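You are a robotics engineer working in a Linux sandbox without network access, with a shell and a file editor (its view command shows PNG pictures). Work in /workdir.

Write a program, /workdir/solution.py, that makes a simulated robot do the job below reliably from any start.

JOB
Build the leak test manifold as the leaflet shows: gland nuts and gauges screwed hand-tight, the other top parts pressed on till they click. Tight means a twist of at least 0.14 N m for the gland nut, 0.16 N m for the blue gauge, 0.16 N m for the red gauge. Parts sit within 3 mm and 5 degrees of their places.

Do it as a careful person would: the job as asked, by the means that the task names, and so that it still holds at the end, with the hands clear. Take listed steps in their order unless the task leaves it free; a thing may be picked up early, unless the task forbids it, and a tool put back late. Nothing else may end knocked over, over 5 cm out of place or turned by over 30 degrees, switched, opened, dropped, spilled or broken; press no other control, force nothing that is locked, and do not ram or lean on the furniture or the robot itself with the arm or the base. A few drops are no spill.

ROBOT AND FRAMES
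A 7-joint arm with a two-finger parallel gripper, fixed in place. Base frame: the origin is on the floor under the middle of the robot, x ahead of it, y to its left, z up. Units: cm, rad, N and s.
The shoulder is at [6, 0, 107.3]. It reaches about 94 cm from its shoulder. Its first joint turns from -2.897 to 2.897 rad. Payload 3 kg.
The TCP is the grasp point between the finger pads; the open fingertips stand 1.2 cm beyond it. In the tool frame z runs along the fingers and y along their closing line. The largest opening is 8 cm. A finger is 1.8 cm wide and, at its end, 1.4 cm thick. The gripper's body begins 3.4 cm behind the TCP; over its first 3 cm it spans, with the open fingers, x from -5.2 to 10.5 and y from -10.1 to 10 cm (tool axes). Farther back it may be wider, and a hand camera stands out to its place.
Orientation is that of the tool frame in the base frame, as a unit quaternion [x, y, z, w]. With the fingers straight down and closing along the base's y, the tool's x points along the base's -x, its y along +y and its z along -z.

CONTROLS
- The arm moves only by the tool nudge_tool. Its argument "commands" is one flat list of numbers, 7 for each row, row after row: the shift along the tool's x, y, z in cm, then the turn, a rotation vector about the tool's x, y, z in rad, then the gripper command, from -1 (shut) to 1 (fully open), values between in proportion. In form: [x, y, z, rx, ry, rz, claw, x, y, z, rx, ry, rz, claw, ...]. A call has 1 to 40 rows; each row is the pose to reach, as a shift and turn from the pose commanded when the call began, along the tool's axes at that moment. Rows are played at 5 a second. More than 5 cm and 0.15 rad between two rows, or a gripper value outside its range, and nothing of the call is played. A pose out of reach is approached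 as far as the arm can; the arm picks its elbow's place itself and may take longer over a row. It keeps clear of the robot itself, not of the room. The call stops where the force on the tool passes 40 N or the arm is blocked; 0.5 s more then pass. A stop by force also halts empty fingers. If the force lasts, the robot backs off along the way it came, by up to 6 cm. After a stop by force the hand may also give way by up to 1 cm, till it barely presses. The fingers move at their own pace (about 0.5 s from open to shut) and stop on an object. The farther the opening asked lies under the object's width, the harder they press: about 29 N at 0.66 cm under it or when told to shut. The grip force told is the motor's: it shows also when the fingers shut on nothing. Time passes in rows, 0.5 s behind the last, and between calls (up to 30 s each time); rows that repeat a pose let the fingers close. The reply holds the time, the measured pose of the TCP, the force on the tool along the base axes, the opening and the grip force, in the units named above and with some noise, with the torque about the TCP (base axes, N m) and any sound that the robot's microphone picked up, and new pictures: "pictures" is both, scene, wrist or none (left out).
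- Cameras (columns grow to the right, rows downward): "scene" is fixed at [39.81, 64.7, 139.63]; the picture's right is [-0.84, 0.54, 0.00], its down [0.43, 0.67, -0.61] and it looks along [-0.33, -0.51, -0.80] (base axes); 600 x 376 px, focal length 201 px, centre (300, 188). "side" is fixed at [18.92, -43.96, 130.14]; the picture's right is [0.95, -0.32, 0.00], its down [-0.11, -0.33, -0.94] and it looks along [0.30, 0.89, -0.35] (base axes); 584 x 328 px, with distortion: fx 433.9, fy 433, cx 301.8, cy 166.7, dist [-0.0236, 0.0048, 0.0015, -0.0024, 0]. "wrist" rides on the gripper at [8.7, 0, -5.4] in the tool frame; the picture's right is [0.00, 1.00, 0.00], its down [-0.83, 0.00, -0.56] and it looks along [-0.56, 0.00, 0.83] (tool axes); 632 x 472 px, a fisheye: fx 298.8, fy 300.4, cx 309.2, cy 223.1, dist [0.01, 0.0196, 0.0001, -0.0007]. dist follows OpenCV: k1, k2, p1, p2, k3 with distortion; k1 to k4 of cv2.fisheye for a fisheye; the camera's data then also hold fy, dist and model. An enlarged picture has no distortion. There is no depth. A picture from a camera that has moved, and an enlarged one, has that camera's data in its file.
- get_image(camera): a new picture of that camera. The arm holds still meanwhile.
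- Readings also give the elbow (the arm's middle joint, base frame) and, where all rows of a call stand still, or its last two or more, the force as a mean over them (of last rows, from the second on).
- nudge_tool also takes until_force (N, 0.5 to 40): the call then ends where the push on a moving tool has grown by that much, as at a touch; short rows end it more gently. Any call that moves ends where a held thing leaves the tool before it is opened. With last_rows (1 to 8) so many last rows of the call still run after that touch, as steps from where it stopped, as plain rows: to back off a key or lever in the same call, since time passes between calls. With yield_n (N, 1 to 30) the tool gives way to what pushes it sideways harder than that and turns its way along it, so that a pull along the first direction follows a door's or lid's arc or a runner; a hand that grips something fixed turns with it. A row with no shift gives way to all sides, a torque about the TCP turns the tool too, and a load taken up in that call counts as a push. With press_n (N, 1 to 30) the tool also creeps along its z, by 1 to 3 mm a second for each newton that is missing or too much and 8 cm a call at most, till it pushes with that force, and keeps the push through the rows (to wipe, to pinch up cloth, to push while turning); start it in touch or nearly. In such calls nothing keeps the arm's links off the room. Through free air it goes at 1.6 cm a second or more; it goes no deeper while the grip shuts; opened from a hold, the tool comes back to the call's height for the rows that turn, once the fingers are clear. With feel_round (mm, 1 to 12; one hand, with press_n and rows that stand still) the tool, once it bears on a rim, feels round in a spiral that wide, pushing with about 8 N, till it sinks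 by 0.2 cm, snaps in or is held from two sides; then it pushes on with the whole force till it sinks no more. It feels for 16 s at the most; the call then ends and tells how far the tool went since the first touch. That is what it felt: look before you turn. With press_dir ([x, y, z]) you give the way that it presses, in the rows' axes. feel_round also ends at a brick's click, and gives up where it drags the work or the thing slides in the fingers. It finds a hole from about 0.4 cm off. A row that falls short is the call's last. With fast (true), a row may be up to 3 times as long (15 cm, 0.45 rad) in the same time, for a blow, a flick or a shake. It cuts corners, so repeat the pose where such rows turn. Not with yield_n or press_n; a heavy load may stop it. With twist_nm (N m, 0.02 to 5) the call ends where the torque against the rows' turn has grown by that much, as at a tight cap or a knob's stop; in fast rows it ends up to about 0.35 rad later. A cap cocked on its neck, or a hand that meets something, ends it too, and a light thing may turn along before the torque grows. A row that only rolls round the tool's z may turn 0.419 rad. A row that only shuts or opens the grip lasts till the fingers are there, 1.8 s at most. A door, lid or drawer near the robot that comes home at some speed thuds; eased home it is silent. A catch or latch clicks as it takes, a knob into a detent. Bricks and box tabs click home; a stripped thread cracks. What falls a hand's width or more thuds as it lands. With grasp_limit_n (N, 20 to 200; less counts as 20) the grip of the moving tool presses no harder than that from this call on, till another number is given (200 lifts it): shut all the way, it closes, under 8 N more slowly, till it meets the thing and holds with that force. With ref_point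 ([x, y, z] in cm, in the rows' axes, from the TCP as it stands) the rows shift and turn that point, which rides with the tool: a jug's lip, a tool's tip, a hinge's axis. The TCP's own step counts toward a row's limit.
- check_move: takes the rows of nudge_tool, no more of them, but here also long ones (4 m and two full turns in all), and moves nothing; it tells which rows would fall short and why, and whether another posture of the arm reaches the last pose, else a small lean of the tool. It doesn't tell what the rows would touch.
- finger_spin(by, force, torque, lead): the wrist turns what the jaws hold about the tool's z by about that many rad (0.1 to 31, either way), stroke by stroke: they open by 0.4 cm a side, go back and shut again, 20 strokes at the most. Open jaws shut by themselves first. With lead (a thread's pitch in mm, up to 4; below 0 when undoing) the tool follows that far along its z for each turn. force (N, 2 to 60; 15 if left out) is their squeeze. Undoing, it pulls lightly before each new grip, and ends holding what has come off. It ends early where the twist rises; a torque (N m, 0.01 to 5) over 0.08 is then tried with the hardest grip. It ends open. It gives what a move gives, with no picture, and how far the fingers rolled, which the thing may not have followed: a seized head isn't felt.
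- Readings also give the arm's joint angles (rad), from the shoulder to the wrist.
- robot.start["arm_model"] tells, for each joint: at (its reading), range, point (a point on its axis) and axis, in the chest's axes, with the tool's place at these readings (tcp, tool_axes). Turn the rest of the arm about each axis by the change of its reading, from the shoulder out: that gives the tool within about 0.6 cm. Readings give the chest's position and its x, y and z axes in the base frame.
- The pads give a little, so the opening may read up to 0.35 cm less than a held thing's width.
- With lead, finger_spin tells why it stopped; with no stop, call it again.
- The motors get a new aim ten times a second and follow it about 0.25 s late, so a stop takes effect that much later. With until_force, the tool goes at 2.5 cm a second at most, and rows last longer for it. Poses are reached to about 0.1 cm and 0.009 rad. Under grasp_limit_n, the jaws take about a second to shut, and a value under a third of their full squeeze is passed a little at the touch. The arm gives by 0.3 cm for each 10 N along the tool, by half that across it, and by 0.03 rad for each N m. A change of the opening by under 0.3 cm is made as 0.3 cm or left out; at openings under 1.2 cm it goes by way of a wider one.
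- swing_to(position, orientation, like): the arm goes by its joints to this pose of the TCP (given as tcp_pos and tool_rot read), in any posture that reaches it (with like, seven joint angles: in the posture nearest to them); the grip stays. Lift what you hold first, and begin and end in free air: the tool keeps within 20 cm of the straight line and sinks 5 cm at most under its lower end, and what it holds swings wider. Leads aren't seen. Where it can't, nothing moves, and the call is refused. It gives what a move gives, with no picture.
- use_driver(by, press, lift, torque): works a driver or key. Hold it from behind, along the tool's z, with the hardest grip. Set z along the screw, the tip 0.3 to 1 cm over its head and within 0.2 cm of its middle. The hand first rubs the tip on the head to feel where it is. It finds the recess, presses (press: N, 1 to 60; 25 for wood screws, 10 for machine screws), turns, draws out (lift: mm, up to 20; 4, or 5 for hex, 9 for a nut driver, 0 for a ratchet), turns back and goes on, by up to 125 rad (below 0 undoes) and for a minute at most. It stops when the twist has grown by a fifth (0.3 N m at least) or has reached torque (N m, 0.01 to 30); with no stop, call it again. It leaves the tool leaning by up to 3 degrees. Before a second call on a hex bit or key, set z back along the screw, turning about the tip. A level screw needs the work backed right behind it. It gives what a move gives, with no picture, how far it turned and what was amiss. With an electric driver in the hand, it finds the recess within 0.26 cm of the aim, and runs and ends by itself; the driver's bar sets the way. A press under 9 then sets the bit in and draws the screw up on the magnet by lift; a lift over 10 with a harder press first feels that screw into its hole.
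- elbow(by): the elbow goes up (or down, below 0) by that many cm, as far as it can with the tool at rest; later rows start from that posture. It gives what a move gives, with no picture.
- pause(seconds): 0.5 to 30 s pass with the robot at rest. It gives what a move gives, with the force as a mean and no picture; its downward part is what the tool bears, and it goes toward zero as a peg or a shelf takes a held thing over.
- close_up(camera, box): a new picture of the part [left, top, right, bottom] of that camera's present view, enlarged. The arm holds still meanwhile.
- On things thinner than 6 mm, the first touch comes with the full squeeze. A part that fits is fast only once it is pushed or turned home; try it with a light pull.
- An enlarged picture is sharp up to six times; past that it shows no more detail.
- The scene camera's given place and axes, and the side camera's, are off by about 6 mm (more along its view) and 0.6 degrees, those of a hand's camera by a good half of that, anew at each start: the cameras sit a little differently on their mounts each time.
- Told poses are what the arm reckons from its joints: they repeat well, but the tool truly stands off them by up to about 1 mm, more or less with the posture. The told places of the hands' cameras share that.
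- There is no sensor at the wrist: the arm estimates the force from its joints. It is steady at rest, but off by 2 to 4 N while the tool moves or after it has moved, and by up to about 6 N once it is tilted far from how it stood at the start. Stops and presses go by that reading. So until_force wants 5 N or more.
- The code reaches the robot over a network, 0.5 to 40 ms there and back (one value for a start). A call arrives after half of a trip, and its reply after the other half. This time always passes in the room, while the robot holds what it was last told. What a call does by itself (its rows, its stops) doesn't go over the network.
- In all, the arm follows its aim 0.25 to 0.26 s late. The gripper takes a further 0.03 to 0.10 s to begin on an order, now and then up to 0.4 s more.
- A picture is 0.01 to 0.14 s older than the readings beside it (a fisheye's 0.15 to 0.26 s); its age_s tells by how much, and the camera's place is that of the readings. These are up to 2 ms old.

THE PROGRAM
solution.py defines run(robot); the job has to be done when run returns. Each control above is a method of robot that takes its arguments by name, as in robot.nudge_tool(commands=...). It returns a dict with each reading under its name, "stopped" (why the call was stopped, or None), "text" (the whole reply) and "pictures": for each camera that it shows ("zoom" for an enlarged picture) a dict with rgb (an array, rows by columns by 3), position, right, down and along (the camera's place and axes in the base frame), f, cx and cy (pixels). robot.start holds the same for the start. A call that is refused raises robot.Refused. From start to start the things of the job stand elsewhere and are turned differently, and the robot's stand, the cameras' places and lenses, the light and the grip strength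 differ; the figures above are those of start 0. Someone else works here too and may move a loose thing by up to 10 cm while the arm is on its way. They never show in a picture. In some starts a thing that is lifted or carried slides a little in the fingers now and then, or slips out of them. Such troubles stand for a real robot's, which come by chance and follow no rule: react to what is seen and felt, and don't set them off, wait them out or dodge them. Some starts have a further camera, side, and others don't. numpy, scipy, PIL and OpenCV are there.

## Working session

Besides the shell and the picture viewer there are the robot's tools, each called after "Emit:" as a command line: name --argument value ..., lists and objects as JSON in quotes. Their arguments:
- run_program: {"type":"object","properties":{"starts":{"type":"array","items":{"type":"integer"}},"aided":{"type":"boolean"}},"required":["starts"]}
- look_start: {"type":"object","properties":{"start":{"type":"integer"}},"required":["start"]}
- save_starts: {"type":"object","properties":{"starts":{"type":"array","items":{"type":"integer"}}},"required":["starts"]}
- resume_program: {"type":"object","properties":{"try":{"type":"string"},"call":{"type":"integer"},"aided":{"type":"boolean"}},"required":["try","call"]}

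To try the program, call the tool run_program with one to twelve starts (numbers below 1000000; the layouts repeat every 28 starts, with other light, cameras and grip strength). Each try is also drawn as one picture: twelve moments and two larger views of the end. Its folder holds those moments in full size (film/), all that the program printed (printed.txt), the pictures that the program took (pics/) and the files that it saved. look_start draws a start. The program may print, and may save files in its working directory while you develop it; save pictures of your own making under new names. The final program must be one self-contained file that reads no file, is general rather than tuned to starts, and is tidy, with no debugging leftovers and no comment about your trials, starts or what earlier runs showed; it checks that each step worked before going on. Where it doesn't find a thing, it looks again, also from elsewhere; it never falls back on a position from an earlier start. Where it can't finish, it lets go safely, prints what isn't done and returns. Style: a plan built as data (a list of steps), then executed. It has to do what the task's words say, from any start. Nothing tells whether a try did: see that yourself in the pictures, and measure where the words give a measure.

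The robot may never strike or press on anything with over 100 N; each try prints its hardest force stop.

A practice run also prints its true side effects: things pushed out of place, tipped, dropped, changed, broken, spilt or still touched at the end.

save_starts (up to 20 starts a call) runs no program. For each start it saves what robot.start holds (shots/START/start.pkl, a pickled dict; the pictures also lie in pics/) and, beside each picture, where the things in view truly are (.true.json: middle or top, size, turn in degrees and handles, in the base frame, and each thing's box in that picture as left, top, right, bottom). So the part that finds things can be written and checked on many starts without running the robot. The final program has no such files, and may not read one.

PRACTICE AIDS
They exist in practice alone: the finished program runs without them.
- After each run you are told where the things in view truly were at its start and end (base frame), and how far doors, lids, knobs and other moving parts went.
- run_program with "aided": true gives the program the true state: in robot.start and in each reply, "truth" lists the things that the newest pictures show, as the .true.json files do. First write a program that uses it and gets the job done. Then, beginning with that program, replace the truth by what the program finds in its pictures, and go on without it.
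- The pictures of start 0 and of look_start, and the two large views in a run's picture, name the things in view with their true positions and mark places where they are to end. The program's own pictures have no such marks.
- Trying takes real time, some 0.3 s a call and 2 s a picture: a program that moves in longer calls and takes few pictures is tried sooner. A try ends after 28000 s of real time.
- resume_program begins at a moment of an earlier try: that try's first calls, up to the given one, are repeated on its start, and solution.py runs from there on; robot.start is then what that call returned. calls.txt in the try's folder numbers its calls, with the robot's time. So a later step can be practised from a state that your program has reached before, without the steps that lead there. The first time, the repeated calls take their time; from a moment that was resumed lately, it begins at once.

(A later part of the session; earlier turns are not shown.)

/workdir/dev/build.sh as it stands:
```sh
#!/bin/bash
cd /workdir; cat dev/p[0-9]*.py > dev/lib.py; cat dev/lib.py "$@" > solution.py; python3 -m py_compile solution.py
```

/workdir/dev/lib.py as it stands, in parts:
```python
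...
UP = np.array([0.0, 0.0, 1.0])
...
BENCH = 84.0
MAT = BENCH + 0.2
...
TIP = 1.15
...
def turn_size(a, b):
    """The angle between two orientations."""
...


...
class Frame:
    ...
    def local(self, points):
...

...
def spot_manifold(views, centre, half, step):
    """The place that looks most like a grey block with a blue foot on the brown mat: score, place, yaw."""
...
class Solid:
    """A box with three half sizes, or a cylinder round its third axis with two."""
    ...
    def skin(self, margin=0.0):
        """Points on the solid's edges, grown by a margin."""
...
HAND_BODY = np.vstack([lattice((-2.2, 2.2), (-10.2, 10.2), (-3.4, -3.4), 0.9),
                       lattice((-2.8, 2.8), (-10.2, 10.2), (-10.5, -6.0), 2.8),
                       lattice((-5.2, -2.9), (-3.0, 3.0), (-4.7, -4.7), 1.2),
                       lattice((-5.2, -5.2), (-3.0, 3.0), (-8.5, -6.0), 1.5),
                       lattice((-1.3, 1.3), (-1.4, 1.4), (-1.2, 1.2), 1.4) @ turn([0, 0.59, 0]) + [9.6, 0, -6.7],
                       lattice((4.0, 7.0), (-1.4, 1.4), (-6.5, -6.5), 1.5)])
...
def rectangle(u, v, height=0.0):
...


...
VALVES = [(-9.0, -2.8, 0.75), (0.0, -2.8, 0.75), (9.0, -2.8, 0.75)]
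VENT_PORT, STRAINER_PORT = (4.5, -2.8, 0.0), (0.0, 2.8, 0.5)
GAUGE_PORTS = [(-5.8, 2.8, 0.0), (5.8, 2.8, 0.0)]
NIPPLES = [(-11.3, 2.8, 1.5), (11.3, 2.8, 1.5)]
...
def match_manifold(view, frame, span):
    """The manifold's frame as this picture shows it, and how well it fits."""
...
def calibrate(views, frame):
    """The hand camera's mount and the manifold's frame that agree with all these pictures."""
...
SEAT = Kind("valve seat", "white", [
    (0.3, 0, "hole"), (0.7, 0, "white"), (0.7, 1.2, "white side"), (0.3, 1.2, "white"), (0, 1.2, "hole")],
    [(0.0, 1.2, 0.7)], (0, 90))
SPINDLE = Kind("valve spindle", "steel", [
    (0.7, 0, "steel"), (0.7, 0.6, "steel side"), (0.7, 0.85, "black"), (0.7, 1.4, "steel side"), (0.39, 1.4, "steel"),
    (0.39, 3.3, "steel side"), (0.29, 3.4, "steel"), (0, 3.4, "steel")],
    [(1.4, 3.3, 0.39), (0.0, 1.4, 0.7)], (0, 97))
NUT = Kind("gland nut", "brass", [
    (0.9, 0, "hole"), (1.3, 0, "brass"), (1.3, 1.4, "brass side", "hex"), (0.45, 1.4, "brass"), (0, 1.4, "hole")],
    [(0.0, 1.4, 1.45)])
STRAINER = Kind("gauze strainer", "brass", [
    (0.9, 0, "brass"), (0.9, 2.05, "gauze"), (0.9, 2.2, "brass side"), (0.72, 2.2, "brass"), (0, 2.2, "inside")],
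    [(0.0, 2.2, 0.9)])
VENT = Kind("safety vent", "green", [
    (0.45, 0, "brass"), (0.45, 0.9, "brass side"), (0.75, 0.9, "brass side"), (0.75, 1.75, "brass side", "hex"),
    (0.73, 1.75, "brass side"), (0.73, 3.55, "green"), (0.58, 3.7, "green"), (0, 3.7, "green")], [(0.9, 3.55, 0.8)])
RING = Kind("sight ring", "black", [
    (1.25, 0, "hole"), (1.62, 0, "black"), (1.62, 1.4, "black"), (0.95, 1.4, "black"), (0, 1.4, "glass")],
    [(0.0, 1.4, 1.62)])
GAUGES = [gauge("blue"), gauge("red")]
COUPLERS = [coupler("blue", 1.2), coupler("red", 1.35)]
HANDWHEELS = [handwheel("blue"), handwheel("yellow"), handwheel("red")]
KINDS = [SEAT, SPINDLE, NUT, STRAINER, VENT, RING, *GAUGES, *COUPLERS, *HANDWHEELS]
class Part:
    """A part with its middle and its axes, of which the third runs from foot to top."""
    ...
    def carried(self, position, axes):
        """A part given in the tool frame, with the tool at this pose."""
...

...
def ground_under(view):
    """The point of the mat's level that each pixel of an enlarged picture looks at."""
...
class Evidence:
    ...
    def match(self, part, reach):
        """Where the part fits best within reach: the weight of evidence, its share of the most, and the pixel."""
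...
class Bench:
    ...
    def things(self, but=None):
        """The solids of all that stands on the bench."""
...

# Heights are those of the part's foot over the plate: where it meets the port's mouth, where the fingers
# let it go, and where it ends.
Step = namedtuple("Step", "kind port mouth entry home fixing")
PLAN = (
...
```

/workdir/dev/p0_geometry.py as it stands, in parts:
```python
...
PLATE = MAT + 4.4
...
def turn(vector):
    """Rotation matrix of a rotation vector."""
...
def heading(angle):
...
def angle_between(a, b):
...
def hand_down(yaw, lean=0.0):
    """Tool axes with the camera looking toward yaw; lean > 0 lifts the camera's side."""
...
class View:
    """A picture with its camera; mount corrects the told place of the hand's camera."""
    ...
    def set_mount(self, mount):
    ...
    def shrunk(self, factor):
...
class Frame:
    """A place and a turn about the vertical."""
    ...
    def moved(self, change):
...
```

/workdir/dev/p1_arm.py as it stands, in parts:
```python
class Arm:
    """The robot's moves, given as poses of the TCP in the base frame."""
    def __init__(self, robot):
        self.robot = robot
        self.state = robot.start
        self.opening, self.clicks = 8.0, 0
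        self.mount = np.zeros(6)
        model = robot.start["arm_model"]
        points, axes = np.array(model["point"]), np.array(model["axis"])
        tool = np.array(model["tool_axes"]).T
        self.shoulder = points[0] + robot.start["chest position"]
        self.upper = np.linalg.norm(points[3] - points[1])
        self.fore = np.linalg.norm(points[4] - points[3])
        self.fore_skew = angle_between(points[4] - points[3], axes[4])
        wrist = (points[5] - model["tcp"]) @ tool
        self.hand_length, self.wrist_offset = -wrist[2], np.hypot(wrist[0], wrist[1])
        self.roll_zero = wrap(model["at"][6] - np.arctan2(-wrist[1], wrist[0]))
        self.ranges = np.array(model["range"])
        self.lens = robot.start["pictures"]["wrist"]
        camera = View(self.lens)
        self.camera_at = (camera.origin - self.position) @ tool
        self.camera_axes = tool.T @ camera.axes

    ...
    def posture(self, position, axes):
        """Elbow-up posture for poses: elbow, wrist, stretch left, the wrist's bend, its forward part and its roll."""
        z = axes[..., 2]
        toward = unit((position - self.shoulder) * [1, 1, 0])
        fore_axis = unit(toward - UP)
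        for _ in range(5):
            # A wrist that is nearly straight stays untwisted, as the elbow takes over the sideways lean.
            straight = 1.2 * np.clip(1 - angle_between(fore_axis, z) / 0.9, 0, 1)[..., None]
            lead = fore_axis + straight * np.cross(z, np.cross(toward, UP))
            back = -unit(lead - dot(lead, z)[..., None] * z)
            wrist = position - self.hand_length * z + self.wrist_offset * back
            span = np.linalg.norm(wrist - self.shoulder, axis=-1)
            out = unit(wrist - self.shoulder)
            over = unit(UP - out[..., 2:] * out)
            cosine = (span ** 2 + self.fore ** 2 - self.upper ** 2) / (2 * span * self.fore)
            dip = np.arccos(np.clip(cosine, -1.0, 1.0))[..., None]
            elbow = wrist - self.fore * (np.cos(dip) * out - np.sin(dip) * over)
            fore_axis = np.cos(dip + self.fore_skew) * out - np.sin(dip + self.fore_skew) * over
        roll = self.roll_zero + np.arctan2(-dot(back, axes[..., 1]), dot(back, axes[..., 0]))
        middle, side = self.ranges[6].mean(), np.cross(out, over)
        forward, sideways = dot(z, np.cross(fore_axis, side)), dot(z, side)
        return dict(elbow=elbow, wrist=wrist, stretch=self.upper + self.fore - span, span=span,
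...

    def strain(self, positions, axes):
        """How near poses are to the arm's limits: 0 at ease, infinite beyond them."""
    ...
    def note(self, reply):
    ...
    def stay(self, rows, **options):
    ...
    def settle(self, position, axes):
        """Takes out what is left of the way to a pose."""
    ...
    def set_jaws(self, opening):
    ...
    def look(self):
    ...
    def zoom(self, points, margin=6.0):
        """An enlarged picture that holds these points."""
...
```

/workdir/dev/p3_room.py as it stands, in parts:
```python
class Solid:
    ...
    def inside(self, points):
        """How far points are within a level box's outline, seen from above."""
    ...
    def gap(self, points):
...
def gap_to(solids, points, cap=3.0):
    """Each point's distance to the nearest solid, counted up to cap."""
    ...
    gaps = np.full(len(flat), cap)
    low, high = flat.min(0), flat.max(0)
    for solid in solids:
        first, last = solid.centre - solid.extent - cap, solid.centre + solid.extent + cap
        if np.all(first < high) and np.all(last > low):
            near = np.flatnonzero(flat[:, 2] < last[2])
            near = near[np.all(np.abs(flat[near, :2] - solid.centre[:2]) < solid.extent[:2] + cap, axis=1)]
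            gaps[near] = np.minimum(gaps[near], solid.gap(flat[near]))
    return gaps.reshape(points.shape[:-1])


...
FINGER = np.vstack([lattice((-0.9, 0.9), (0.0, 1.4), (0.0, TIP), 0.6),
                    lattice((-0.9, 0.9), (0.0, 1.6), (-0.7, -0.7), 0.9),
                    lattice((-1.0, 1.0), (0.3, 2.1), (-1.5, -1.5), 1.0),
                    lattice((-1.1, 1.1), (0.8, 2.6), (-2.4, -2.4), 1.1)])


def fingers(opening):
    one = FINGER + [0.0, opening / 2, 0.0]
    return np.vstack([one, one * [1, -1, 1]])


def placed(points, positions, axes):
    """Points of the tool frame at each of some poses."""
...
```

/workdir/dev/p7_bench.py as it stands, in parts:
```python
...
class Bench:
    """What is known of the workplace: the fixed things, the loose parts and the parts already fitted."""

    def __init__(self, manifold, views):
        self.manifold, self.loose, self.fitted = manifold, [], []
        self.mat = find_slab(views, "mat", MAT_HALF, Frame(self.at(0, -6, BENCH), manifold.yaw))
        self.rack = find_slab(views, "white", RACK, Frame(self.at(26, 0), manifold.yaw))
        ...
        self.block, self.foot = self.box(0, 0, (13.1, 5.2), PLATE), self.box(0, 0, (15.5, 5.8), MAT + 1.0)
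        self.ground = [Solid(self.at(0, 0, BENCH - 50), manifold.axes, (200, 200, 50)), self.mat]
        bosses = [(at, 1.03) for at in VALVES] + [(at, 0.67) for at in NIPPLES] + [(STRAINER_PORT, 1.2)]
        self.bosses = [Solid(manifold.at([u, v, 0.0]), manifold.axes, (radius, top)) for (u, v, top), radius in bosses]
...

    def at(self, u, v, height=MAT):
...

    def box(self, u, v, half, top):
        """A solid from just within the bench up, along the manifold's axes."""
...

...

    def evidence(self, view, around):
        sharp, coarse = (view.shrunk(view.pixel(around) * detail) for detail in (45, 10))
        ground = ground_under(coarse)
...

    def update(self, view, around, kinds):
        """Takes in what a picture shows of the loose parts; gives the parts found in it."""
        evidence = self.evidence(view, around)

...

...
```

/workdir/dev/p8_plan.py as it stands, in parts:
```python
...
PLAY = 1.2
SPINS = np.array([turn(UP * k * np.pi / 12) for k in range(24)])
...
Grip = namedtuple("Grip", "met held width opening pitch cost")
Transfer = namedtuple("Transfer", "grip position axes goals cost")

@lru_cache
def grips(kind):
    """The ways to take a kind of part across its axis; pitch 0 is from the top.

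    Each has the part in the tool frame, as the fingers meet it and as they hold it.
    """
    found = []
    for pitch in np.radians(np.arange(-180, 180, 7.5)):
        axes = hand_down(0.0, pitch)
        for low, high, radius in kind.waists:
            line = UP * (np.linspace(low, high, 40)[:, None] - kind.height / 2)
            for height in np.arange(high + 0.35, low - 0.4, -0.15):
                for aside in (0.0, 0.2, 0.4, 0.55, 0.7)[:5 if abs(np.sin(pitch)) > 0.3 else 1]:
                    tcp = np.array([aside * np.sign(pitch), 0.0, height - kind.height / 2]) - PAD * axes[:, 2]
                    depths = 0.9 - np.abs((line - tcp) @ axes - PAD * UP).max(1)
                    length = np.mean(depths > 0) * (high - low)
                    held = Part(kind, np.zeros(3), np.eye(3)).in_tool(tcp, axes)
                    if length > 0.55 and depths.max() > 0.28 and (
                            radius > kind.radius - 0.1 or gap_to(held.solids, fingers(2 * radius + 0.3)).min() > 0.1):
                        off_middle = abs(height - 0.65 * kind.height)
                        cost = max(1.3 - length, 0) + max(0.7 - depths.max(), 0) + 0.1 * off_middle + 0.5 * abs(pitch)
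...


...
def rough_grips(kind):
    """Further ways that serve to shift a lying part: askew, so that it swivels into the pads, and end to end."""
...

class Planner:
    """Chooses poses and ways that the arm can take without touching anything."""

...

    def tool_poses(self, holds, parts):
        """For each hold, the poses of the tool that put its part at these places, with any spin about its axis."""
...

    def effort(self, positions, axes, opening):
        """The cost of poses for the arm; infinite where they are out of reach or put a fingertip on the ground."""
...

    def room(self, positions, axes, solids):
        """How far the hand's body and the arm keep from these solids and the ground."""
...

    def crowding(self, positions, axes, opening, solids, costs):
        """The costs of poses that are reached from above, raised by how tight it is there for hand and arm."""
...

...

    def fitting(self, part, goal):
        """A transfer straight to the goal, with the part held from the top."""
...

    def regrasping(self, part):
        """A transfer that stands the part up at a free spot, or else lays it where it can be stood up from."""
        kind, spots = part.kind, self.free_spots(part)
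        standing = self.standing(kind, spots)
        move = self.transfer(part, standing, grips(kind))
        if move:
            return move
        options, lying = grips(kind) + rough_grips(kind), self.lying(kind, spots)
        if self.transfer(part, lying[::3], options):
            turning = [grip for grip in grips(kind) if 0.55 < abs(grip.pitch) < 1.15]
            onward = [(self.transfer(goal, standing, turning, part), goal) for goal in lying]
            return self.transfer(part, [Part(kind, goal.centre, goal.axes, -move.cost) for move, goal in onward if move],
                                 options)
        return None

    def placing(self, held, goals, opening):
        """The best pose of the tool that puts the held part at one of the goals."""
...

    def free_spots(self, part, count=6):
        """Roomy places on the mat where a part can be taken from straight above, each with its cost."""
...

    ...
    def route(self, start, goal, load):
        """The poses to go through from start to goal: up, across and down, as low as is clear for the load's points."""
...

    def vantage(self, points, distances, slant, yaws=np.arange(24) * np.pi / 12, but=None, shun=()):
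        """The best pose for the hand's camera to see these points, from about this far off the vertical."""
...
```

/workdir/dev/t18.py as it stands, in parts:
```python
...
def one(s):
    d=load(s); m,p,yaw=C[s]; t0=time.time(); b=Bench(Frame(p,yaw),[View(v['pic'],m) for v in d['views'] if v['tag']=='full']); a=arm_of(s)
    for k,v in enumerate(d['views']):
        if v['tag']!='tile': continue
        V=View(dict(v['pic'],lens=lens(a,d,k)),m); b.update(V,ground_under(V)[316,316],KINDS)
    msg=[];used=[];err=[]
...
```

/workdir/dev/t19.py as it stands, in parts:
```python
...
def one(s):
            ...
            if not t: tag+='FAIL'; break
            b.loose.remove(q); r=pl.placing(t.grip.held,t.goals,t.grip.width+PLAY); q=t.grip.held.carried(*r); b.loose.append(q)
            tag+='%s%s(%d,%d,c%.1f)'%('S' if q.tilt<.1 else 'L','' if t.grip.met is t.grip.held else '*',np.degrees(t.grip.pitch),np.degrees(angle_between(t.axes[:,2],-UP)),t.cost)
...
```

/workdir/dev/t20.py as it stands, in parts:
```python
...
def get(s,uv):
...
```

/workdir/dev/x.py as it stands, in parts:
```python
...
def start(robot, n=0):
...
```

```bash
kill -- -$(cat /tmp/bash_jobs.1000/cea8c1416890/pid); cd /workdir && python3 - <<'E'
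p='/workdir/dev/p1_arm.py'; s=open(p).read()
s=s.replace("straight * np.cross(z, np.cross(toward, UP))","straight * np.cross(z, np.cross(UP, toward))")
open(p,'w').write(s)
p='/workdir/dev/p3_room.py'; s=open(p).read()
s=s.replace('''def fingers(opening):
    one = FINGER + [0.0, opening / 2, 0.0]
    return np.vstack([one, one * [1, -1, 1]])
''','''HAND_CORNERS = np.array([(-5.2, 3.0, -4.7), (2.2, 10.2, -3.4), (-2.2, 10.2, -3.4), (9.85, 1.4, -5.0), (11.35, 1.4, -7.0)])


def fingers(opening):
    """Points on the fingers, for one opening or for several."""
    one = FINGER + np.multiply.outer(opening, [[0.0, 0.5, 0.0]])
    return np.concatenate([one, one * [1, -1, 1]], -2)
''').replace("(-2.4, -2.4), 1.1)])\n\n\nHAND_CORNERS","(-2.4, -2.4), 1.1)])\nHAND_CORNERS")
s=s.replace('''    low, high = flat.min(0), flat.max(0)
    for solid in solids:
        first, last = solid.centre - solid.extent - cap, solid.centre + solid.extent + cap
        if np.all(first < high) and np.all(last > low):
            near = np.flatnonzero(flat[:, 2] < last[2])
            near = near[np.all(np.abs(flat[near, :2] - solid.centre[:2]) < solid.extent[:2] + cap, axis=1)]
            gaps[near] = np.minimum(gaps[near], solid.gap(flat[near]))
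''','''    x, y, z = np.ascontiguousarray(flat.T)
    firsts, lasts = (np.array([solid.centre + way * (solid.extent + cap) for solid in solids]) for way in (-1, 1))
    for k in np.flatnonzero(np.all((firsts < [x.max(), y.max(), z.max()]) & (lasts > [x.min(), y.min(), z.min()]), 1)):
        first, last = firsts[k], lasts[k]
        near = np.flatnonzero((z < last[2]) & (x > first[0]) & (x < last[0]) & (y > first[1]) & (y < last[1]))
        if len(near):
            gaps[near] = np.minimum(gaps[near], solids[k].gap(flat[near]))
''')
open(p,'w').write(s)
p='/workdir/dev/p8_plan.py'; s=open(p).read()
s=s.replace("np.arange(high + 0.35, low - 0.4, -0.15)","np.arange(high + 0.35, low - 0.4, -0.15 if high - low < 1.5 else -0.3)")
a=s.index("    def effort("); b=s.index("    def room(")
s=s[:a]+'''    def stance(self, positions, axes, opening):
        """The cost of the hand's lean; infinite where it leans too far or comes down on the ground."""
        up, lean = axes[..., 2, :], np.arccos(np.clip(-axes[..., 2, 2], -1, 1))
        tips = TIP * up[..., 2] - 0.9 * np.abs(up[..., 0]) - (opening / 2 + 1.4) * np.abs(up[..., 1]) - 0.1
        body = (np.stack([up[..., 0], -np.abs(up[..., 1]), up[..., 2]], -1) @ HAND_CORNERS.T).min(-1) - 0.3
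        ground = np.where(self.bench.mat.inside(positions) > -1.5, MAT, BENCH)
        return np.where((lean < 1.15) & (positions[..., 2] + np.minimum(tips, body) > ground), 0.6 * lean ** 2, np.inf)

'''+s[b:]
a=s.index("    def crowding("); b=s.index("    def fitting(")
s=s[:a]+'''    def clear_poses(self, positions, axes, openings, solids, costs):
        """Yields cost and index of the poses that are in reach and can be come down to, roughly the best first."""
        fit = np.flatnonzero(np.isfinite(costs))
        costs = costs[fit] + self.arm.strain(positions[fit], axes[fit])
        order = np.argsort(costs)[:np.isfinite(costs).sum()]
        for first in range(0, len(order), 48):
            some, cost = fit[order[first:first + 48]], costs[order[first:first + 48]]
            points = placed(fingers(np.broadcast_to(openings, len(axes))[some]), positions[some], axes[some])
            gaps = gap_to(solids, np.stack([points, points + 1.2 * UP]), 1.5).min((0, 2))
            some, cost = some[gaps > 0.1], (cost + 1.2 * (1 - gaps / 1.5) ** 2)[gaps > 0.1]
            if len(some):
                gaps = self.room(positions[some], axes[some], solids)
                yield from sorted(zip((cost + (2.0 - gaps) ** 2 / 2)[gaps > 0.3], some[gaps > 0.3]))

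    def placing(self, held, goals, opening, solids, like, slack=0.0):
        """Cost and pose of the tool that best puts the held part at one of the goals, turned much like these axes."""
        positions, axes = (values[0] for values in self.tool_poses([held], goals))
        costs = self.stance(positions + slack * UP, axes, opening) + 0.15 * turn_size(axes, like)
        costs -= np.repeat([goal.quality for goal in goals], len(SPINS))
        for cost, k in self.clear_poses(positions + slack * UP, axes, opening, solids, costs):
            return cost, positions[k], axes[k]
        return None

    def transfer(self, part, goals, options, but=None, tries=6):
        """The best of these grips that can take the part where it is and leave it at one of the goals."""
        solids, openings = self.bench.things(but or part), np.array([[grip.opening] for grip in options])
        positions, axes = self.tool_poses([grip.met for grip in options], [part])
        costs = self.stance(positions, axes, openings) + 3 * np.abs(axes[..., 2, 1])
        later = self.stance(*self.tool_poses([grip.held for grip in options], goals[:2]), openings).min(1)
        costs += (later + [grip.cost for grip in options])[:, None]
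        moves, tried = [], set()
        for cost, index in self.clear_poses(positions.reshape(-1, 3), axes.reshape(-1, 3, 3),
                                            np.repeat(openings, len(SPINS)), solids, costs.ravel()):
            k, spin = divmod(index, len(SPINS))
            if k not in tried:
                tried.add(k)
                place = self.placing(options[k].held, goals, options[k].width + PLAY, solids, axes[k, spin])
                if place:
                    moves.append(Transfer(options[k], positions[k, spin], axes[k, spin], goals,
                                          cost - later[k] + place[0]))
            if len(moves) == tries or len(tried) > 6 * tries:
                break
        return min(moves, key=lambda move: move.cost, default=None)

'''+s[b:]
a=s.index("    def regrasping("); b=s.index("    def free_spots(")
s=s[:a]+'''    def regrasping(self, part):
        """A transfer that stands the part up at a free spot, or else lays it where it can be stood up from."""
        kind, spots = part.kind, self.free_spots(part)
        if not spots:
            return None
        standing = self.standing(kind, spots)
        move = self.transfer(part, standing, grips(kind))
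        if move and move.cost < 5.0 or part.tilt < 1.0:
            return move
        turning = [grip for grip in grips(kind) if 0.55 < abs(grip.pitch) < 1.15]
        onward = [(self.transfer(goal, standing, turning, part, 1), goal) for goal in self.lying(kind, spots)]
        lying = [Part(kind, goal.centre, goal.axes, -then.cost) for then, goal in onward
                 if then and (move is None or then.cost < move.cost - 2.0)]
        return lying and self.transfer(part, lying, grips(kind) + rough_grips(kind)) or move

'''+s[b:]
open(p,'w').write(s)
p='/workdir/dev/t19.py'; s=open(p).read()
s=s.replace("r=pl.placing(t.grip.held,t.goals,t.grip.width+PLAY);","r=pl.placing(t.grip.held,t.goals,t.grip.width+PLAY,b.things(),t.axes)[1:];")
open(p,'w').write(s)
E
dev/build.sh; cd dev; time OMP_NUM_THREADS=1 timeout 500 python3 t19.py
```

```text
[2258, 3304, 2606, 1770, 2132, 2606, 1758, 1758, 2726, 2726, 2018, 2018, 2018]
0 4s vent[18, 2]/90 L*(-75,18,c7.3)S(59,30,c3.6); coup[-22, 6]/89 L*(90,30,c6.0)S(59,30,c2.3); coup[-5, 8]/89 L*(82,12,c7.1)S(59,30,c2.2); hand[4, 7]/0 S(14,14,c1.9)
1 6s vent[16, -11]/89 L(-90,0,c5.0)S(59,30,c3.2); coup[2, -9]/90 L*(90,0,c6.5)S(59,30,c2.4); coup[-8, -16]/90 L(-82,7,c3.5)S(59,30,c2.3); hand[4, 8]/1 S(14,14,c1.5); hand[-5, 8]/1 S(14,14,c1.4)
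2 2s vent[18, 4]/90 L*(90,0,c7.1)S(59,30,c3.3); gaug[26, -21]/1 S(29,29,c1.1); coup[-18, -16]/89 S(59,29,c3.1); coup[-20, -6]/90 L(97,7,c3.8)S(59,30,c2.2)
4 3s nut[-24, -6]/0 S(-7,7,c0.9); vent[6, -15]/92 L(90,2,c5.1)S(59,30,c3.3); coup[-27, 2]/91 L(127,35,c5.7)S(59,30,c2.5); coup[-9, -14]/88 L(-82,5,c3.8)S(59,30,c2.4); hand[-7, 8]/1 FAIL
5 2s spin[34, -8]/97 L(-97,0,c5.9)S(59,30,c3.9); vent[-3, -21]/89 S(59,29,c3.8); coup[-18, -14]/89 S(59,29,c3.1); coup[-29, 0]/91 L*(90,30,c5.2)S(59,30,c2.2); hand[-10, -9]/0 S(14,14,c0.8)
6 3s seat[-27, -8]/1 S(-14,14,c1.2); vent[10, -7]/91 FAIL; ring[-21, 2]/2 S(22,22,c2.0); gaug[17, 3]/46 S(-29,16,c2.0); coup[-1, 8]/87 L(82,5,c5.1)S(59,30,c2.5); coup[-27, 2]/90 L(127,37,c5.2)S(59,30,c2.6)
7 4s vent[16, -4]/90 L*(90,0,c8.0)S(59,30,c3.2); NO red gauge; coup[-7, -8]/90 L*(75,18,c6.4)S(59,30,c2.2); coup[0, 8]/92 L*(90,2,c7.2)S(59,30,c2.5)
8 4s spin[34, -7]/97 L(90,7,c5.5)S(59,30,c4.0); nut[-25, -3]/0 S(22,22,c1.3); vent[-1, 8]/87 L(90,2,c6.7)S(59,30,c3.6); ring[-28, -11]/2 S(-14,14,c1.1); gaug[22, 12]/89 L(-90,0,c3.7)S(52,37,c2.4); gaug[19, 3]/46 S(-29,16,c2.9); coup[-12, -23]/89 S(59,29,c2.6); coup[1, -11]/90 S(59,30,c3.4)
9 4s vent[1, 9]/89 L(-90,0,c6.7)S(59,30,c3.8); gaug[32, 3]/90 L(-82,7,c3.6)S(-37,52,c1.7); coup[-19, -4]/90 L(-90,10,c6.5)S(59,30,c2.3); coup[-7, -15]/89 S(59,29,c3.3)
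11 2s seat[22, -20]/2 S(-14,14,c1.3); nut[-30, -19]/8 S(22,14,c1.3); vent[26, -17]/87 L(112,25,c6.0)S(59,30,c3.1); coup[-20, -22]/90 S(59,30,c2.7); coup[-19, -15]/90 S(59,30,c2.3); hand[-12, 7]/0 S(14,14,c1.9)
12 3s nut[-22, 7]/0 S(29,29,c2.3); vent[13, -7]/89 FAIL; coup[-21, -18]/89 S(59,29,c2.7); coup[-23, 0]/88 L(112,24,c5.7)S(59,30,c2.7)
14 2s vent[19, -21]/90 S(59,30,c5.5); gaug[28, 12]/90 L(-90,0,c3.5)S(-37,52,c1.8); coup[-20, -20]/90 S(59,30,c3.5); coup[-28, -18]/90 S(59,30,c2.9)
17 5s seat[9, 7]/0 FAIL; stra[-21, -1]/179 L(-119,60,c9.9)S(-37,52,c4.5); vent[-6, -17]/89 S(59,29,c4.1); gaug[32, 3]/89 L(-105,15,c4.0)S(59,30,c1.9); coup[2, -15]/87 L(-82,4,c3.7)S(59,30,c2.5); coup[-21, -10]/89 L(-75,14,c3.3)S(59,30,c2.3); hand[0, 8]/0 S(7,7,c2.1)
18 3s seat[5, 10]/11 S(-7,4,c1.7); vent[18, -13]/90 L(90,0,c6.5)S(59,30,c3.8); coup[-5, 8]/87 L*(97,10,c6.3)S(59,30,c2.3); coup[-25, 4]/90 S(59,30,c2.8)
20 3s seat[-21, 6]/1 S(14,14,c1.7); spin[-25, 0]/0 S(-22,22,c0.7); nut[-30, -9]/90 FAIL; vent[32, 5]/90 L*(90,0,c6.5)S(59,30,c3.1); coup[-11, -23]/86 S(59,26,c2.1); coup[-21, -6]/92 L(-97,5,c4.2)S(59,30,c2.2)
22 3s spin[14, 7]/1 S(-14,14,c3.1); vent[12, -18]/85 S(59,25,c2.7); gaug[23, -15]/0 S(-14,14,c0.6); gaug[19, 5]/46 S(-22,23,c3.8); coup[-3, -16]/92 L(-90,2,c4.5)S(59,30,c2.4); coup[-23, -1]/90 L(-75,15,c3.4)S(59,30,c2.2); hand[-2, -8]/0 S(22,22,c2.0)
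26 3s spin[16, 5]/0 S(-14,14,c2.2); vent[1, -15]/85 L(82,2,c6.3)S(59,30,c2.9); gaug[26, 9]/0 S(45,45,c3.6); coup[-14, -11]/89 S(59,29,c3.2); coup[-7, -19]/91 L(-90,1,c3.5)S(59,30,c2.4)
real	0m30.835s
user	0m57.402s
sys	0m0.650s
```

```bash
cd /workdir/dev && cat > t23.py <<'E'
from t20 import *
for s,uv in ((4,(-7,8)),(6,(10,-7)),(12,(13,-7)),(17,(9,7))):
    a,b,pl,q=get(s,uv); t=pl.regrasping(q)
    print(s,q.kind.name,b.manifold.local(q.centre),(q.axes[:,2]@b.manifold.axes),t and (t.cost,np.degrees(t.grip.pitch)))
G=sorted([g for g in grips(q.kind) if abs(g.pitch)<.01],key=lambda g:g.held.centre[2])[-1:]
P,R=(x[0] for x in pl.tool_poses([g.held for g in G],[q])); S=b.things(q)
print(P[0],' cam',np.degrees(np.arctan2(*(R[:,:,0]@b.manifold.axes)[:,1::-1].T)).round())
print(' eff',a.strain(P,R)); print(' fin',gap_to(S,placed(fingers(G[0].opening),P,R),1.5).min(1)); print(' room',pl.room(P,R,S))
for k in (6,18): print([(i,round(g,2)) for i,x in enumerate(S) for g in [x.gap(placed(np.vstack([HAND_BODY,fingers(G[0].opening)]),P,R)[k]).min()] if g<.5])
print([(o.kind.name,b.manifold.local(o.centre).round(1)) for o in b.loose if np.linalg.norm(o.centre-q.centre)<12])
E
python3 t23.py
```

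```text
4 yellow handwheel [-7.44  8.09 -3.4 ] [-0.01 -0.01  1.  ] (np.float64(4.133115444049604), np.float64(-7.499999999999999))
6 safety vent [10.14 -6.78 -3.65] [ 0.99 -0.13 -0.02] None
12 safety vent [12.54 -7.16 -3.65] [1.   0.06 0.01] None
17 valve seat [ 9.08  6.79 -3.8 ] [ 0.01 -0.01  1.  ] None
[69.63 38.37 85.85]  cam [-180. -165. -150. -135. -120. -105.  -90.  -75.  -60.  -45.  -30.  -15.   -0.   15.   30.   45.   60.   75.   90.  105.  120.  135.  150.  165.]
 eff [0.   0.   0.   0.   0.   0.   0.   0.   0.   0.   0.   0.   0.   0.   0.   0.   0.   0.   0.09 0.39 0.91 0.45 0.12 0.  ]
 fin [-1.31 -1.44 -1.37 -1.25 -0.97 -0.5   0.09 -0.5  -0.97 -1.25 -1.37 -1.44 -1.31 -1.44 -1.37 -1.25 -0.97 -0.5   0.09 -0.5  -0.97 -1.25 -1.37 -1.44]
 room [-0.65 -0.45 -0.19 -0.26 -0.5   0.41  0.63  0.15  0.15  0.25 -0.05 -0.46 -0.65 -0.45 -0.19 -0.26 -0.5   0.41  0.4   0.15  0.15  0.25 -0.05 -0.46]
[(0, np.float64(0.49)), (1, np.float64(0.09))]
[(0, np.float64(0.49)), (1, np.float64(0.09)), (3, np.float64(0.4)), (8, np.float64(0.45))]
[('valve seat', array([ 9.1,  6.8, -3.8])), ('yellow handwheel', array([ 0.3,  7.7, -3.4]))]
```

```bash
cd /workdir && python3 - <<'E'
p='/workdir/dev/p8_plan.py'; s=open(p).read()
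a=s.index("@lru_cache\ndef rough_grips"); b=s.index("class Planner")
s=s[:a]+'''@lru_cache
def shifting_grips(kind):
    """The same and rougher ways, which serve to shift a part: off its middle, askew and end to end."""
    found = list(grips(kind))
    for grip in grips(kind):
        if abs(grip.pitch) < 0.01:
            found += [grip._replace(met=held, held=held, cost=grip.cost + 1.0)
                      for held in (grip.held.moved([aside, 0.0, 0.0]) for aside in (-0.3, 0.3))]
        elif abs(abs(grip.pitch) - np.pi / 2) < 0.3 and abs(grip.held.centre[0]) < 0.4:
            found += [grip._replace(met=grip.held.carried(np.zeros(3), turn(skew * UP)), cost=grip.cost + 2 * abs(skew),
                                    opening=min(grip.opening + 3.5 * abs(skew), 8.0))
                      for skew in (-0.52, -0.26, 0.26, 0.52)]
    for depth, aside, way, skew in product((0.25, 0.4, 0.55, 0.7), (-0.4, 0.0, 0.4), (-1, 1), (-0.26, -0.13, 0, 0.13, 0.26)):
        held = Part(kind, [aside, 0.0, depth], turn([way * np.pi / 2, 0.0, 0.0]))
        found.append(Grip(held.moved(0.0, skew * UP), held, kind.height, kind.height + PLAY + 2 * abs(skew), np.pi / 2,
                          1.8 + depth + abs(aside) + 3 * abs(skew)))
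    return found


'''+s[b:]
s=s.replace("move = self.transfer(part, standing, grips(kind))","move = self.transfer(part, standing, shifting_grips(kind))").replace("grips(kind) + rough_grips(kind))","shifting_grips(kind))")
s=s.replace("some[gaps > 0.1], (cost + 1.2 * (1 - gaps / 1.5) ** 2)[gaps > 0.1]","some[gaps > 0.08], (cost + 1.5 * (1 - gaps / 1.5) ** 4)[gaps > 0.08]")
open(p,'w').write(s)
p='/workdir/dev/p0_geometry.py'; s=open(p).read()
s=s.replace("lru_cache\n","lru_cache\nfrom itertools import product\n",1)
open(p,'w').write(s)
E
cat > dev/p9_job.py <<'E'


# Heights are those of the part's foot over the plate: where it meets the port's mouth, where the fingers
# let it go, and where it ends.
Step = namedtuple("Step", "kind port mouth entry home fixing")
PLAN = (
    [Step(SEAT, port, 0.75, 0.35, -1.8, "drop") for port in VALVES]
    + [Step(SPINDLE, port, 0.75, -0.6, -0.6, "stand") for port in VALVES]
    + [Step(NUT, port, 2.8, 0.5, 0.0, "screw") for port in VALVES]
    + [Step(STRAINER, STRAINER_PORT, 0.5, -0.4, -1.8, "drop"),
       Step(VENT, VENT_PORT, 0.0, -0.8, -0.9, "click"),
       Step(RING, STRAINER_PORT, 0.5, 0.1, 0.0, "click")]
    + [Step(kind, port, 0.0, -0.5, -0.9, "screw") for kind, port in zip(GAUGES, GAUGE_PORTS)]
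    + [Step(kind, port, 1.5, 0.1, 0.0, "click") for kind, port in zip(COUPLERS, NIPPLES)]
    + [Step(kind, port, 2.8, 1.5, 1.4, "click") for kind, port in zip(HANDWHEELS, VALVES)])
STATIONS = (0.0, 22.0, -22.0)
TOUCH = 7.0


class Setback(Exception):
    """Something went another way than planned."""


class Job:
    """Carries out the plan."""

    def __init__(self, robot):
        self.robot, self.arm = robot, Arm(robot)
        self.bench = self.planner = self.held = None
        self.width = 0.0

    # Moving

    def holding(self):
        return self.held is not None and self.arm.state["width"] > 0.3

    def check(self, stopped):
        if self.held is not None and not self.holding():
            raise Setback(f"the {self.held.kind.name} slipped out")
        if stopped:
            raise Setback(stopped)

    def travel(self, position, axes):
        """Goes up, across and down to a pose, if need be by way of a place over the mat."""
        arm, planner = self.arm, self.planner
        load = fingers(arm.opening if self.held is None else self.width)
        if self.held is not None:
            load = np.vstack([load] + [solid.skin() for solid in self.held.solids])
        here, goal = (arm.position, arm.axes), (position, axes)
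        legs = planner.route(here, goal, load)
        for hub in [] if legs else planner.hubs():
            first, second = planner.route(here, hub, load), planner.route(hub, goal, load)
            if first and second:
                legs = first + second
                break
        if not legs:
            raise Setback("no free way for the arm")
        for p, r in legs:
            if np.linalg.norm(p - arm.position) > 0.3 or turn_size(r, arm.axes) > 0.02:
                self.check(arm.move(p, r))
        if arm.state["elbow"][2] < arm.posture(position, axes)["elbow"][2] - 4.0:
            self.check(arm.note(self.robot.elbow(by=10)))

    def come_over(self, position, axes, height, gap=0.5):
        """Travels to this height over a pose and comes down to a small gap over it."""
        self.travel(position + height * UP, axes)
        self.check(self.arm.move(position + gap * UP, axes, 0.5, until_force=TOUCH + 3))
        self.arm.settle(position + gap * UP, axes)

    def lower(self, position, axes):
        """Comes down gently to a pose; tells whether it touched something first."""
        touched = self.arm.move(position, axes, 0.15, until_force=TOUCH)
        self.check(None)
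        return bool(touched)

    def let_go(self):
        self.held = None
        self.arm.set_jaws(min(self.arm.state["width"] + PLAY, 8.0))

    def rise(self, height):
        self.check(self.arm.move(self.arm.position + height * UP, step=2.0))

    # Seeing

    def face(self, points, distances, slant, **options):
        pose = self.planner.vantage(points, distances, slant, **options)
        if pose is None:
            raise Setback("no place to look from")
        self.travel(*pose)

    def get_bearings(self):
        """Finds the manifold and the fixed things, calibrates the hand's camera and looks over the parts."""
        arm = self.arm
        _, place, yaw = spot_manifold([View(picture) for picture in self.robot.start["pictures"].values()],
                                      arm.shoulder, 95, 1.0)
        yaw += np.pi * (heading(yaw + np.pi / 2) @ (arm.shoulder - place) > 0)
        self.bench = Bench(Frame([*place[:2], PLATE], yaw))
        self.planner = Planner(arm, self.bench)
        overviews, tiles, details = [], [], []
        for u in STATIONS:
            self.face(self.bench.area(u, -5, 14, 20), (40, 37, 44), 0.0)
            overviews.append(arm.look())
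            tiles += [arm.zoom(self.bench.area(u, v, 14, 12)) for v in (-13, 5)]
        frame = max((match_manifold(overviews[0], Frame(self.bench.manifold.place, yaw + flip), 4.0)
                     for flip in (0.0, np.pi)), key=lambda match: match[0])[1]
        self.bench.manifold = frame = Frame([*frame.place[:2], PLATE], frame.yaw)
        plate = frame.at(rectangle(14, 6))
        for k in range(4):
            self.face(plate, (24, 28), 0.2, yaws=frame.yaw + k * np.pi / 2 + np.linspace(-0.5, 0.5, 5))
            details.append(arm.zoom(plate, 10))
        arm.mount, frame = calibrate(details + overviews[:1], frame)
        for view in overviews + tiles:
            view.set_mount(arm.mount)
        self.bench.furnish(frame, overviews)
        for view in tiles:
            self.bench.update(view, self.wanted())

    def wanted(self):
        """The kinds of part that are still loose."""
        return [kind for kind in KINDS
                if sum(step.kind is kind for step in PLAN) > sum(part.kind is kind for part in self.bench.fitted)]

    def scan(self, centre, half=13.0, slant=0.0):
        area = [*centre[:2], MAT] + rectangle(half, half) @ self.bench.manifold.axes.T
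        self.face(area, (36, 32, 42), slant)
        self.bench.update(self.arm.zoom(area), self.wanted())

    def inspect(self, guess, shun=()):
        """A close look round a part; gives the part of its kind that is found there."""
        area = guess.centre + rectangle(4.5, 4.5)
        self.face(area, (17, 21, 26, 33, 41), 0.4, but=guess, shun=shun)
        found = [part for part in self.bench.update(self.arm.zoom(area), self.wanted())
                 if part.kind is guess.kind and part.quality > 0.2]
        return min(found, key=lambda part: np.linalg.norm(part.centre - guess.centre), default=None)

    def find(self, kind):
        """A loose part of this kind, as a close look has just shown it."""
        bench = self.bench
        searches = [(bench.at(u, v), slant) for slant in (0.0, 0.35) for u in STATIONS for v in (-13, 5)]
        for _ in range(len(searches) + 6):
            guesses = [part for part in bench.loose if part.kind is kind]
            if guesses:
                guess = max(guesses, key=lambda part: min(part.quality, 0.35) - 0.02 * part.tilt)
                part = self.inspect(guess)
                if part:
                    return part
                bench.loose = [other for other in bench.loose if other is not guess]
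                self.scan(guess.centre)
            elif searches:
                centre, slant = searches.pop(0)
                self.scan(centre, slant=slant)
        raise Setback(f"no {kind.name} to be seen")

    def check_hold(self):
        """Looks how the held part sits in the fingers."""

    # Handling

    def goal(self, step, height):
        return Part(step.kind, self.bench.at(*step.port[:2], PLATE + height + step.kind.height / 2), np.eye(3))

    def pick(self, part, move):
        arm, grip = self.arm, move.grip
        arm.opening = grip.opening
        self.come_over(move.position, move.axes, part.kind.size + 2.0, 0.0)
        arm.opening = 0.0
        arm.stay(3, grasp_limit_n=40)
        self.width = arm.state["width"]
        if abs(self.width - grip.width + 0.15) > 0.4:
            self.let_go()
            raise Setback(f"the fingers missed the {part.kind.name}")
        self.bench.loose.remove(part)
        self.held = grip.held.moved((move.position - arm.position) @ arm.axes * [1, 0, 1])
        self.rise(2.0)

    def pose_for(self, goals):
        pose = self.planner.placing(self.held, goals, self.width + PLAY, self.bench.things(), self.arm.axes, 0.3)
        if pose is None:
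            raise Setback(f"no way to put the {self.held.kind.name} down")
        return pose[1:]

    def set_down(self, goals):
        self.travel(*(pose + lift for pose, lift in zip(self.pose_for(goals), (2.0 * UP, 0.0))))
        self.check_hold()
        position, axes = self.pose_for(goals)
        self.come_over(position, axes, 2.0, 0.6)
        self.lower(position - 0.15 * UP, axes)
        part = self.held.carried(self.arm.position, self.arm.axes)
        part.quality = 0.5
        self.let_go()
        self.rise(part.kind.size + 2.0)
        self.bench.loose.append(part)

    def insert(self, step):
        arm, goal, above = self.arm, self.goal(step, step.entry), step.mouth - step.entry
        position, axes = self.pose_for([goal])
        self.travel(position + (above + 1.5) * UP, axes)
        self.check_hold()
        position, axes = self.pose_for([goal])
        self.come_over(position, axes, above + 1.5, above + 0.4)
        for _ in range(4):
            self.lower(np.r_[arm.position[:2], position[2] - (0.0 if step.fixing == "drop" else 0.3)], axes)
            if arm.position[2] < position[2] + 0.2:
                break
            arm.stay(3, press_n=8, feel_round=3.5)
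            self.check(None)
        else:
            raise Setback(f"the {step.kind.name} doesn't go in")
        self.let_go()

    def screw(self, step):
        arm, part = self.arm, self.goal(step, step.entry)
        top = part.centre + UP * step.kind.height / 2
        arm.settle(top + (TIP - 0.8) * UP, hand_down(np.arctan2(*-arm.axes[1::-1, 0])))
        for _ in range(5):
            stopped = arm.note(self.robot.finger_spin(by=25, lead=1.5, torque=0.25))
            if stopped:
                break
        arm.opening = arm.state["width"]

    def press(self, step):
        arm, part = self.arm, self.goal(step, step.entry)
        self.rise(3.5)
        arm.set_jaws(0.0)
        position, axes = part.centre + UP * (step.kind.height / 2 + TIP), arm.axes
        arm.settle(position + 0.8 * UP, axes)
        self.lower(position - 0.4 * UP, axes)
        arm.stay(12, press_n=30)

    def carry_out(self, step):
        planner = self.planner
        self.arm.clicks = 0
        for _ in range(8):
            try:
                part = self.find(step.kind)
                move = planner.fitting(part, self.goal(step, step.entry))
                if move is None:
                    move = planner.regrasping(part)
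                    if move is None:
                        raise Setback(f"no way to take the {step.kind.name}")
                    self.pick(part, move)
                    self.set_down(move.goals)
                    continue
                self.pick(part, move)
                self.insert(step)
                if step.fixing == "screw":
                    self.screw(step)
                if step.fixing == "click":
                    self.press(step)
                self.rise(step.kind.height + 1.0)
                self.bench.fitted.append(self.goal(step, step.home))
                return True
            except Setback as setback:
                print(f"{step.kind.name}: {setback}")
                self.recover()
        return False

    def recover(self):
        if self.holding():
            self.arm.move(self.arm.position + 4 * UP)
            self.set_down(self.planner.standing(self.held.kind, self.planner.free_spots(self.held.carried(self.arm.position, self.arm.axes))))
        self.held = None
        self.arm.move(self.arm.position + 4 * UP)


def run(robot):
    job = Job(robot)
    job.get_bearings()
    for step in PLAN:
        if not job.carry_out(step):
            print("not done:", step.kind.name)
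            break
    job.rise(10.0)
E
python3 - <<'E'
p='/workdir/dev/p7_bench.py'; s=open(p).read()
s=s.replace('''    def __init__(self, manifold, views):
        self.manifold, self.loose, self.fitted = manifold, [], []
''','''    def __init__(self, manifold):
        """At first all is taken as covered, and higher behind the manifold."""
        self.manifold, self.loose, self.fitted = manifold, [], []
        self.ground = [Solid(self.at(0, 0, BENCH - 50), manifold.axes, (200, 200, 50))]
        self.fixed = [self.box(0, 0, (200, 200), BENCH + 10), self.box(0, 44, (200, 28), BENCH + 27)]

    def furnish(self, manifold, views):
        """Finds the mat, the rack, the leaflet and the bench's edge; what lies farther off is kept clear of."""
        self.manifold = manifold
''')
s=s.replace('''        self.ground = [Solid(self.at(0, 0, BENCH - 50), manifold.axes, (200, 200, 50)), self.mat]
''','''        self.ground.append(self.mat)
''')
s=s.replace('''    def box(self, u, v''','''    def area(self, u, v, half_u, half_v):
        return self.at(u, v) + rectangle(half_u, half_v) @ self.manifold.axes.T

    def box(self, u, v''')
s=s.replace('''    def evidence(self, view, around):
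        sharp, coarse = (view.shrunk(view.pixel(around) * detail) for detail in (45, 10))''','''    def evidence(self, view):
        pixel = view.pixel(ground_under(view.shrunk(0.0)).mean((0, 1)))
        sharp, coarse = (view.shrunk(pixel * detail) for detail in (45, 10))''')
s=s.replace("def update(self, view, around, kinds)","def update(self, view, kinds)").replace("self.evidence(view, around)","self.evidence(view)")
open(p,'w').write(s)
p='/workdir/dev/p8_plan.py'; s=open(p).read()
s=s.replace('''    def vantage(self''','''    def hubs(self):
        """Easy poses high over the mat, to pass through where there is no direct way."""
        places = [self.bench.at(u, -12, height) for height in (BENCH + 18, BENCH + 28) for u in (0, -15, 15)]
        return [(place, hand_down(np.arctan2(*(place - self.arm.shoulder)[1::-1]) + 0.8)) for place in places]

    def vantage(self''')
open(p,'w').write(s)
p='/workdir/dev/t18.py'; s=open(p).read()
s=s.replace("b=Bench(Frame(p,yaw),[View(v['pic'],m) for v in d['views'] if v['tag']=='full'])","b=Bench(Frame(p,yaw)); b.furnish(b.manifold,[View(v['pic'],m) for v in d['views'] if v['tag']=='full'])").replace("ground_under(V)[316,316],","")
open(p,'w').write(s)
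E
cat > dev/dbg.py <<'E'


import pickle, time, traceback
LOG = open('log.txt', 'w'); T0 = time.time(); SHOTS = []; TRUTH = [None]; CALLS = [0]
np.set_printoptions(precision=2, suppress=True, linewidth=220)
def log(*a): print(*a, file=LOG, flush=True)
STD = {'stopped','text','clock','tcp_pos','tool_rot','ft_force','ft_torque','width','grip_force','joint angles','elbow','chest position','chest axes','pictures','truth',"joints allow a turn about the tool's z of",'mean force'}
class Spy:
    def __init__(self, robot): self.r = robot; self.start = robot.start; self.Refused = robot.Refused
    def __getattr__(self, name):
        def call(**k):
            s = getattr(self.r, name)(**k); CALLS[0] += 1
            if s.get('truth') is not None: TRUTH[0] = s['truth']
            if 'tcp_pos' in s and name != 'get_image':
                o = {x: v for x, v in k.items() if x != 'commands'}
                ex = {x: v for x, v in s.items() if x not in STD and 'stopped' not in x}
                if o or s['stopped'] or ex: log('     #%d' % CALLS[0], name[:5], o, s['tcp_pos'], 'F', s['ft_force'], 'w', s['width'], (s['stopped'] or '')[:90], ex or '')
            return s
        return call
def nearest(kind, centre):
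    c = [t for t in TRUTH[0] or [] if t['name'] == kind.name]
    return min(c, key=lambda t: np.linalg.norm(t['centre'] - centre), default=None)
def hook(cls, name, before=None, after=None):
    f = getattr(cls, name)
    def g(self, *a, **k):
        if before: before(self, *a, **k)
        try: r = f(self, *a, **k)
        except Setback as e: log('  !!', name, e); raise
        if after: after(self, r, *a, **k)
        return r
    setattr(cls, name, g)
def where(j, p): return j.bench.manifold.local(p.centre)[:2].round(1), round(p.centre[2], 2), 'tilt %d q%.2f' % (np.degrees(p.tilt), p.quality)
def a_inspect(j, r, guess, **k):
    t = r and nearest(r.kind, r.centre)
    log('  inspect', guess.kind.name, r and where(j, r), 'moved', r and (r.centre - guess.centre), 'err', t and (r.centre - t['centre'], t['tilt']))
def b_pick(j, part, m): log('  pick pitch %d lean %d cost %.1f w %.2f' % (np.degrees(m.grip.pitch), np.degrees(angle_between(m.axes[:, 2], -UP)), m.cost, m.grip.width), 'held', m.grip.held.centre, 'rough' * (m.grip.met is not m.grip.held), m.position)
def a_zoom(arm, v, *a, **k):
    SHOTS.append(dict(pic=v.picture, mount=arm.mount, truth=TRUTH[0], tcp=(arm.position, arm.axes), width=arm.state['width'], call=CALLS[0], by=[f.name for f in traceback.extract_stack()[-6:-2]]))
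    j = JOB[0]
    if j.held is not None: SHOTS[-1]['held'] = (j.held.kind.name, j.held.centre, j.held.axes)
    ok, b = cv2.imencode('.png', v.rgb); SHOTS[-1]['pic'] = dict(v.picture, rgb=b, lens=dict(v.picture['lens'], rgb=np.zeros((1, 1, 3), np.uint8)))
JOB = [None]
hook(Job, '__init__', after=lambda j, r, *a: JOB.__setitem__(0, j))
hook(Job, 'inspect', after=a_inspect); hook(Job, 'pick', b_pick); hook(Arm, 'zoom', after=a_zoom)
hook(Job, 'get_bearings', after=lambda j, r: log('bearings', j.arm.mount.round(3), j.bench.manifold.place, j.bench.manifold.yaw, len(j.bench.loose), [(p.kind.name, *where(j, p)) for p in j.bench.loose if p.quality < .3], 'shoulder', j.bench.manifold.local(j.arm.shoulder)))
hook(Job, 'carry_out', lambda j, s: log('== %s %s call %d clock %s real %d' % (s.kind.name, s.port[:2], CALLS[0], j.arm.state['clock'], time.time() - T0)))
for n in ('scan', 'set_down', 'insert', 'screw', 'press', 'recover'): hook(Job, n, lambda j, *a, n=n, **k: log('  ' + n))
hook(Job, 'travel')
_run = run
def run(robot):
    try: _run(Spy(robot))
    finally:
        log('end real %d' % (time.time() - T0)); b = JOB[0].bench
        pickle.dump(dict(shots=SHOTS, manifold=(b.manifold.place, b.manifold.yaw)), open('shots.pkl', 'wb'))
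E
python3 - <<'E'
p='/workdir/dev/p9_job.py'; s=open(p).read()
s=s.replace('''        """Looks how the held part sits in the fingers."""
''','''        """Looks how the held part sits in the fingers."""
        arm = self.arm
        part = self.held.carried(arm.position, arm.axes)
        view = arm.zoom(np.vstack([solid.skin(0.6) for solid in part.solids]), 0)
''')
open(p,'w').write(s)
E
dev/build.sh dev/dbg.py; cd dev; OMP_NUM_THREADS=1 python3 t23.py | head -4
```

```text
4 yellow handwheel [-7.44  8.09 -3.4 ] [-0.01 -0.01  1.  ] (np.float64(3.969963259460338), np.float64(7.499999999999999))
6 safety vent [10.14 -6.78 -3.65] [ 0.99 -0.13 -0.02] (np.float64(9.659918891451259), np.float64(90.0))
12 safety vent [12.54 -7.16 -3.65] [1.   0.06 0.01] None
17 valve seat [ 9.08  6.79 -3.8 ] [ 0.01 -0.01  1.  ] (np.float64(3.156453303642323), np.float64(0.0))
```

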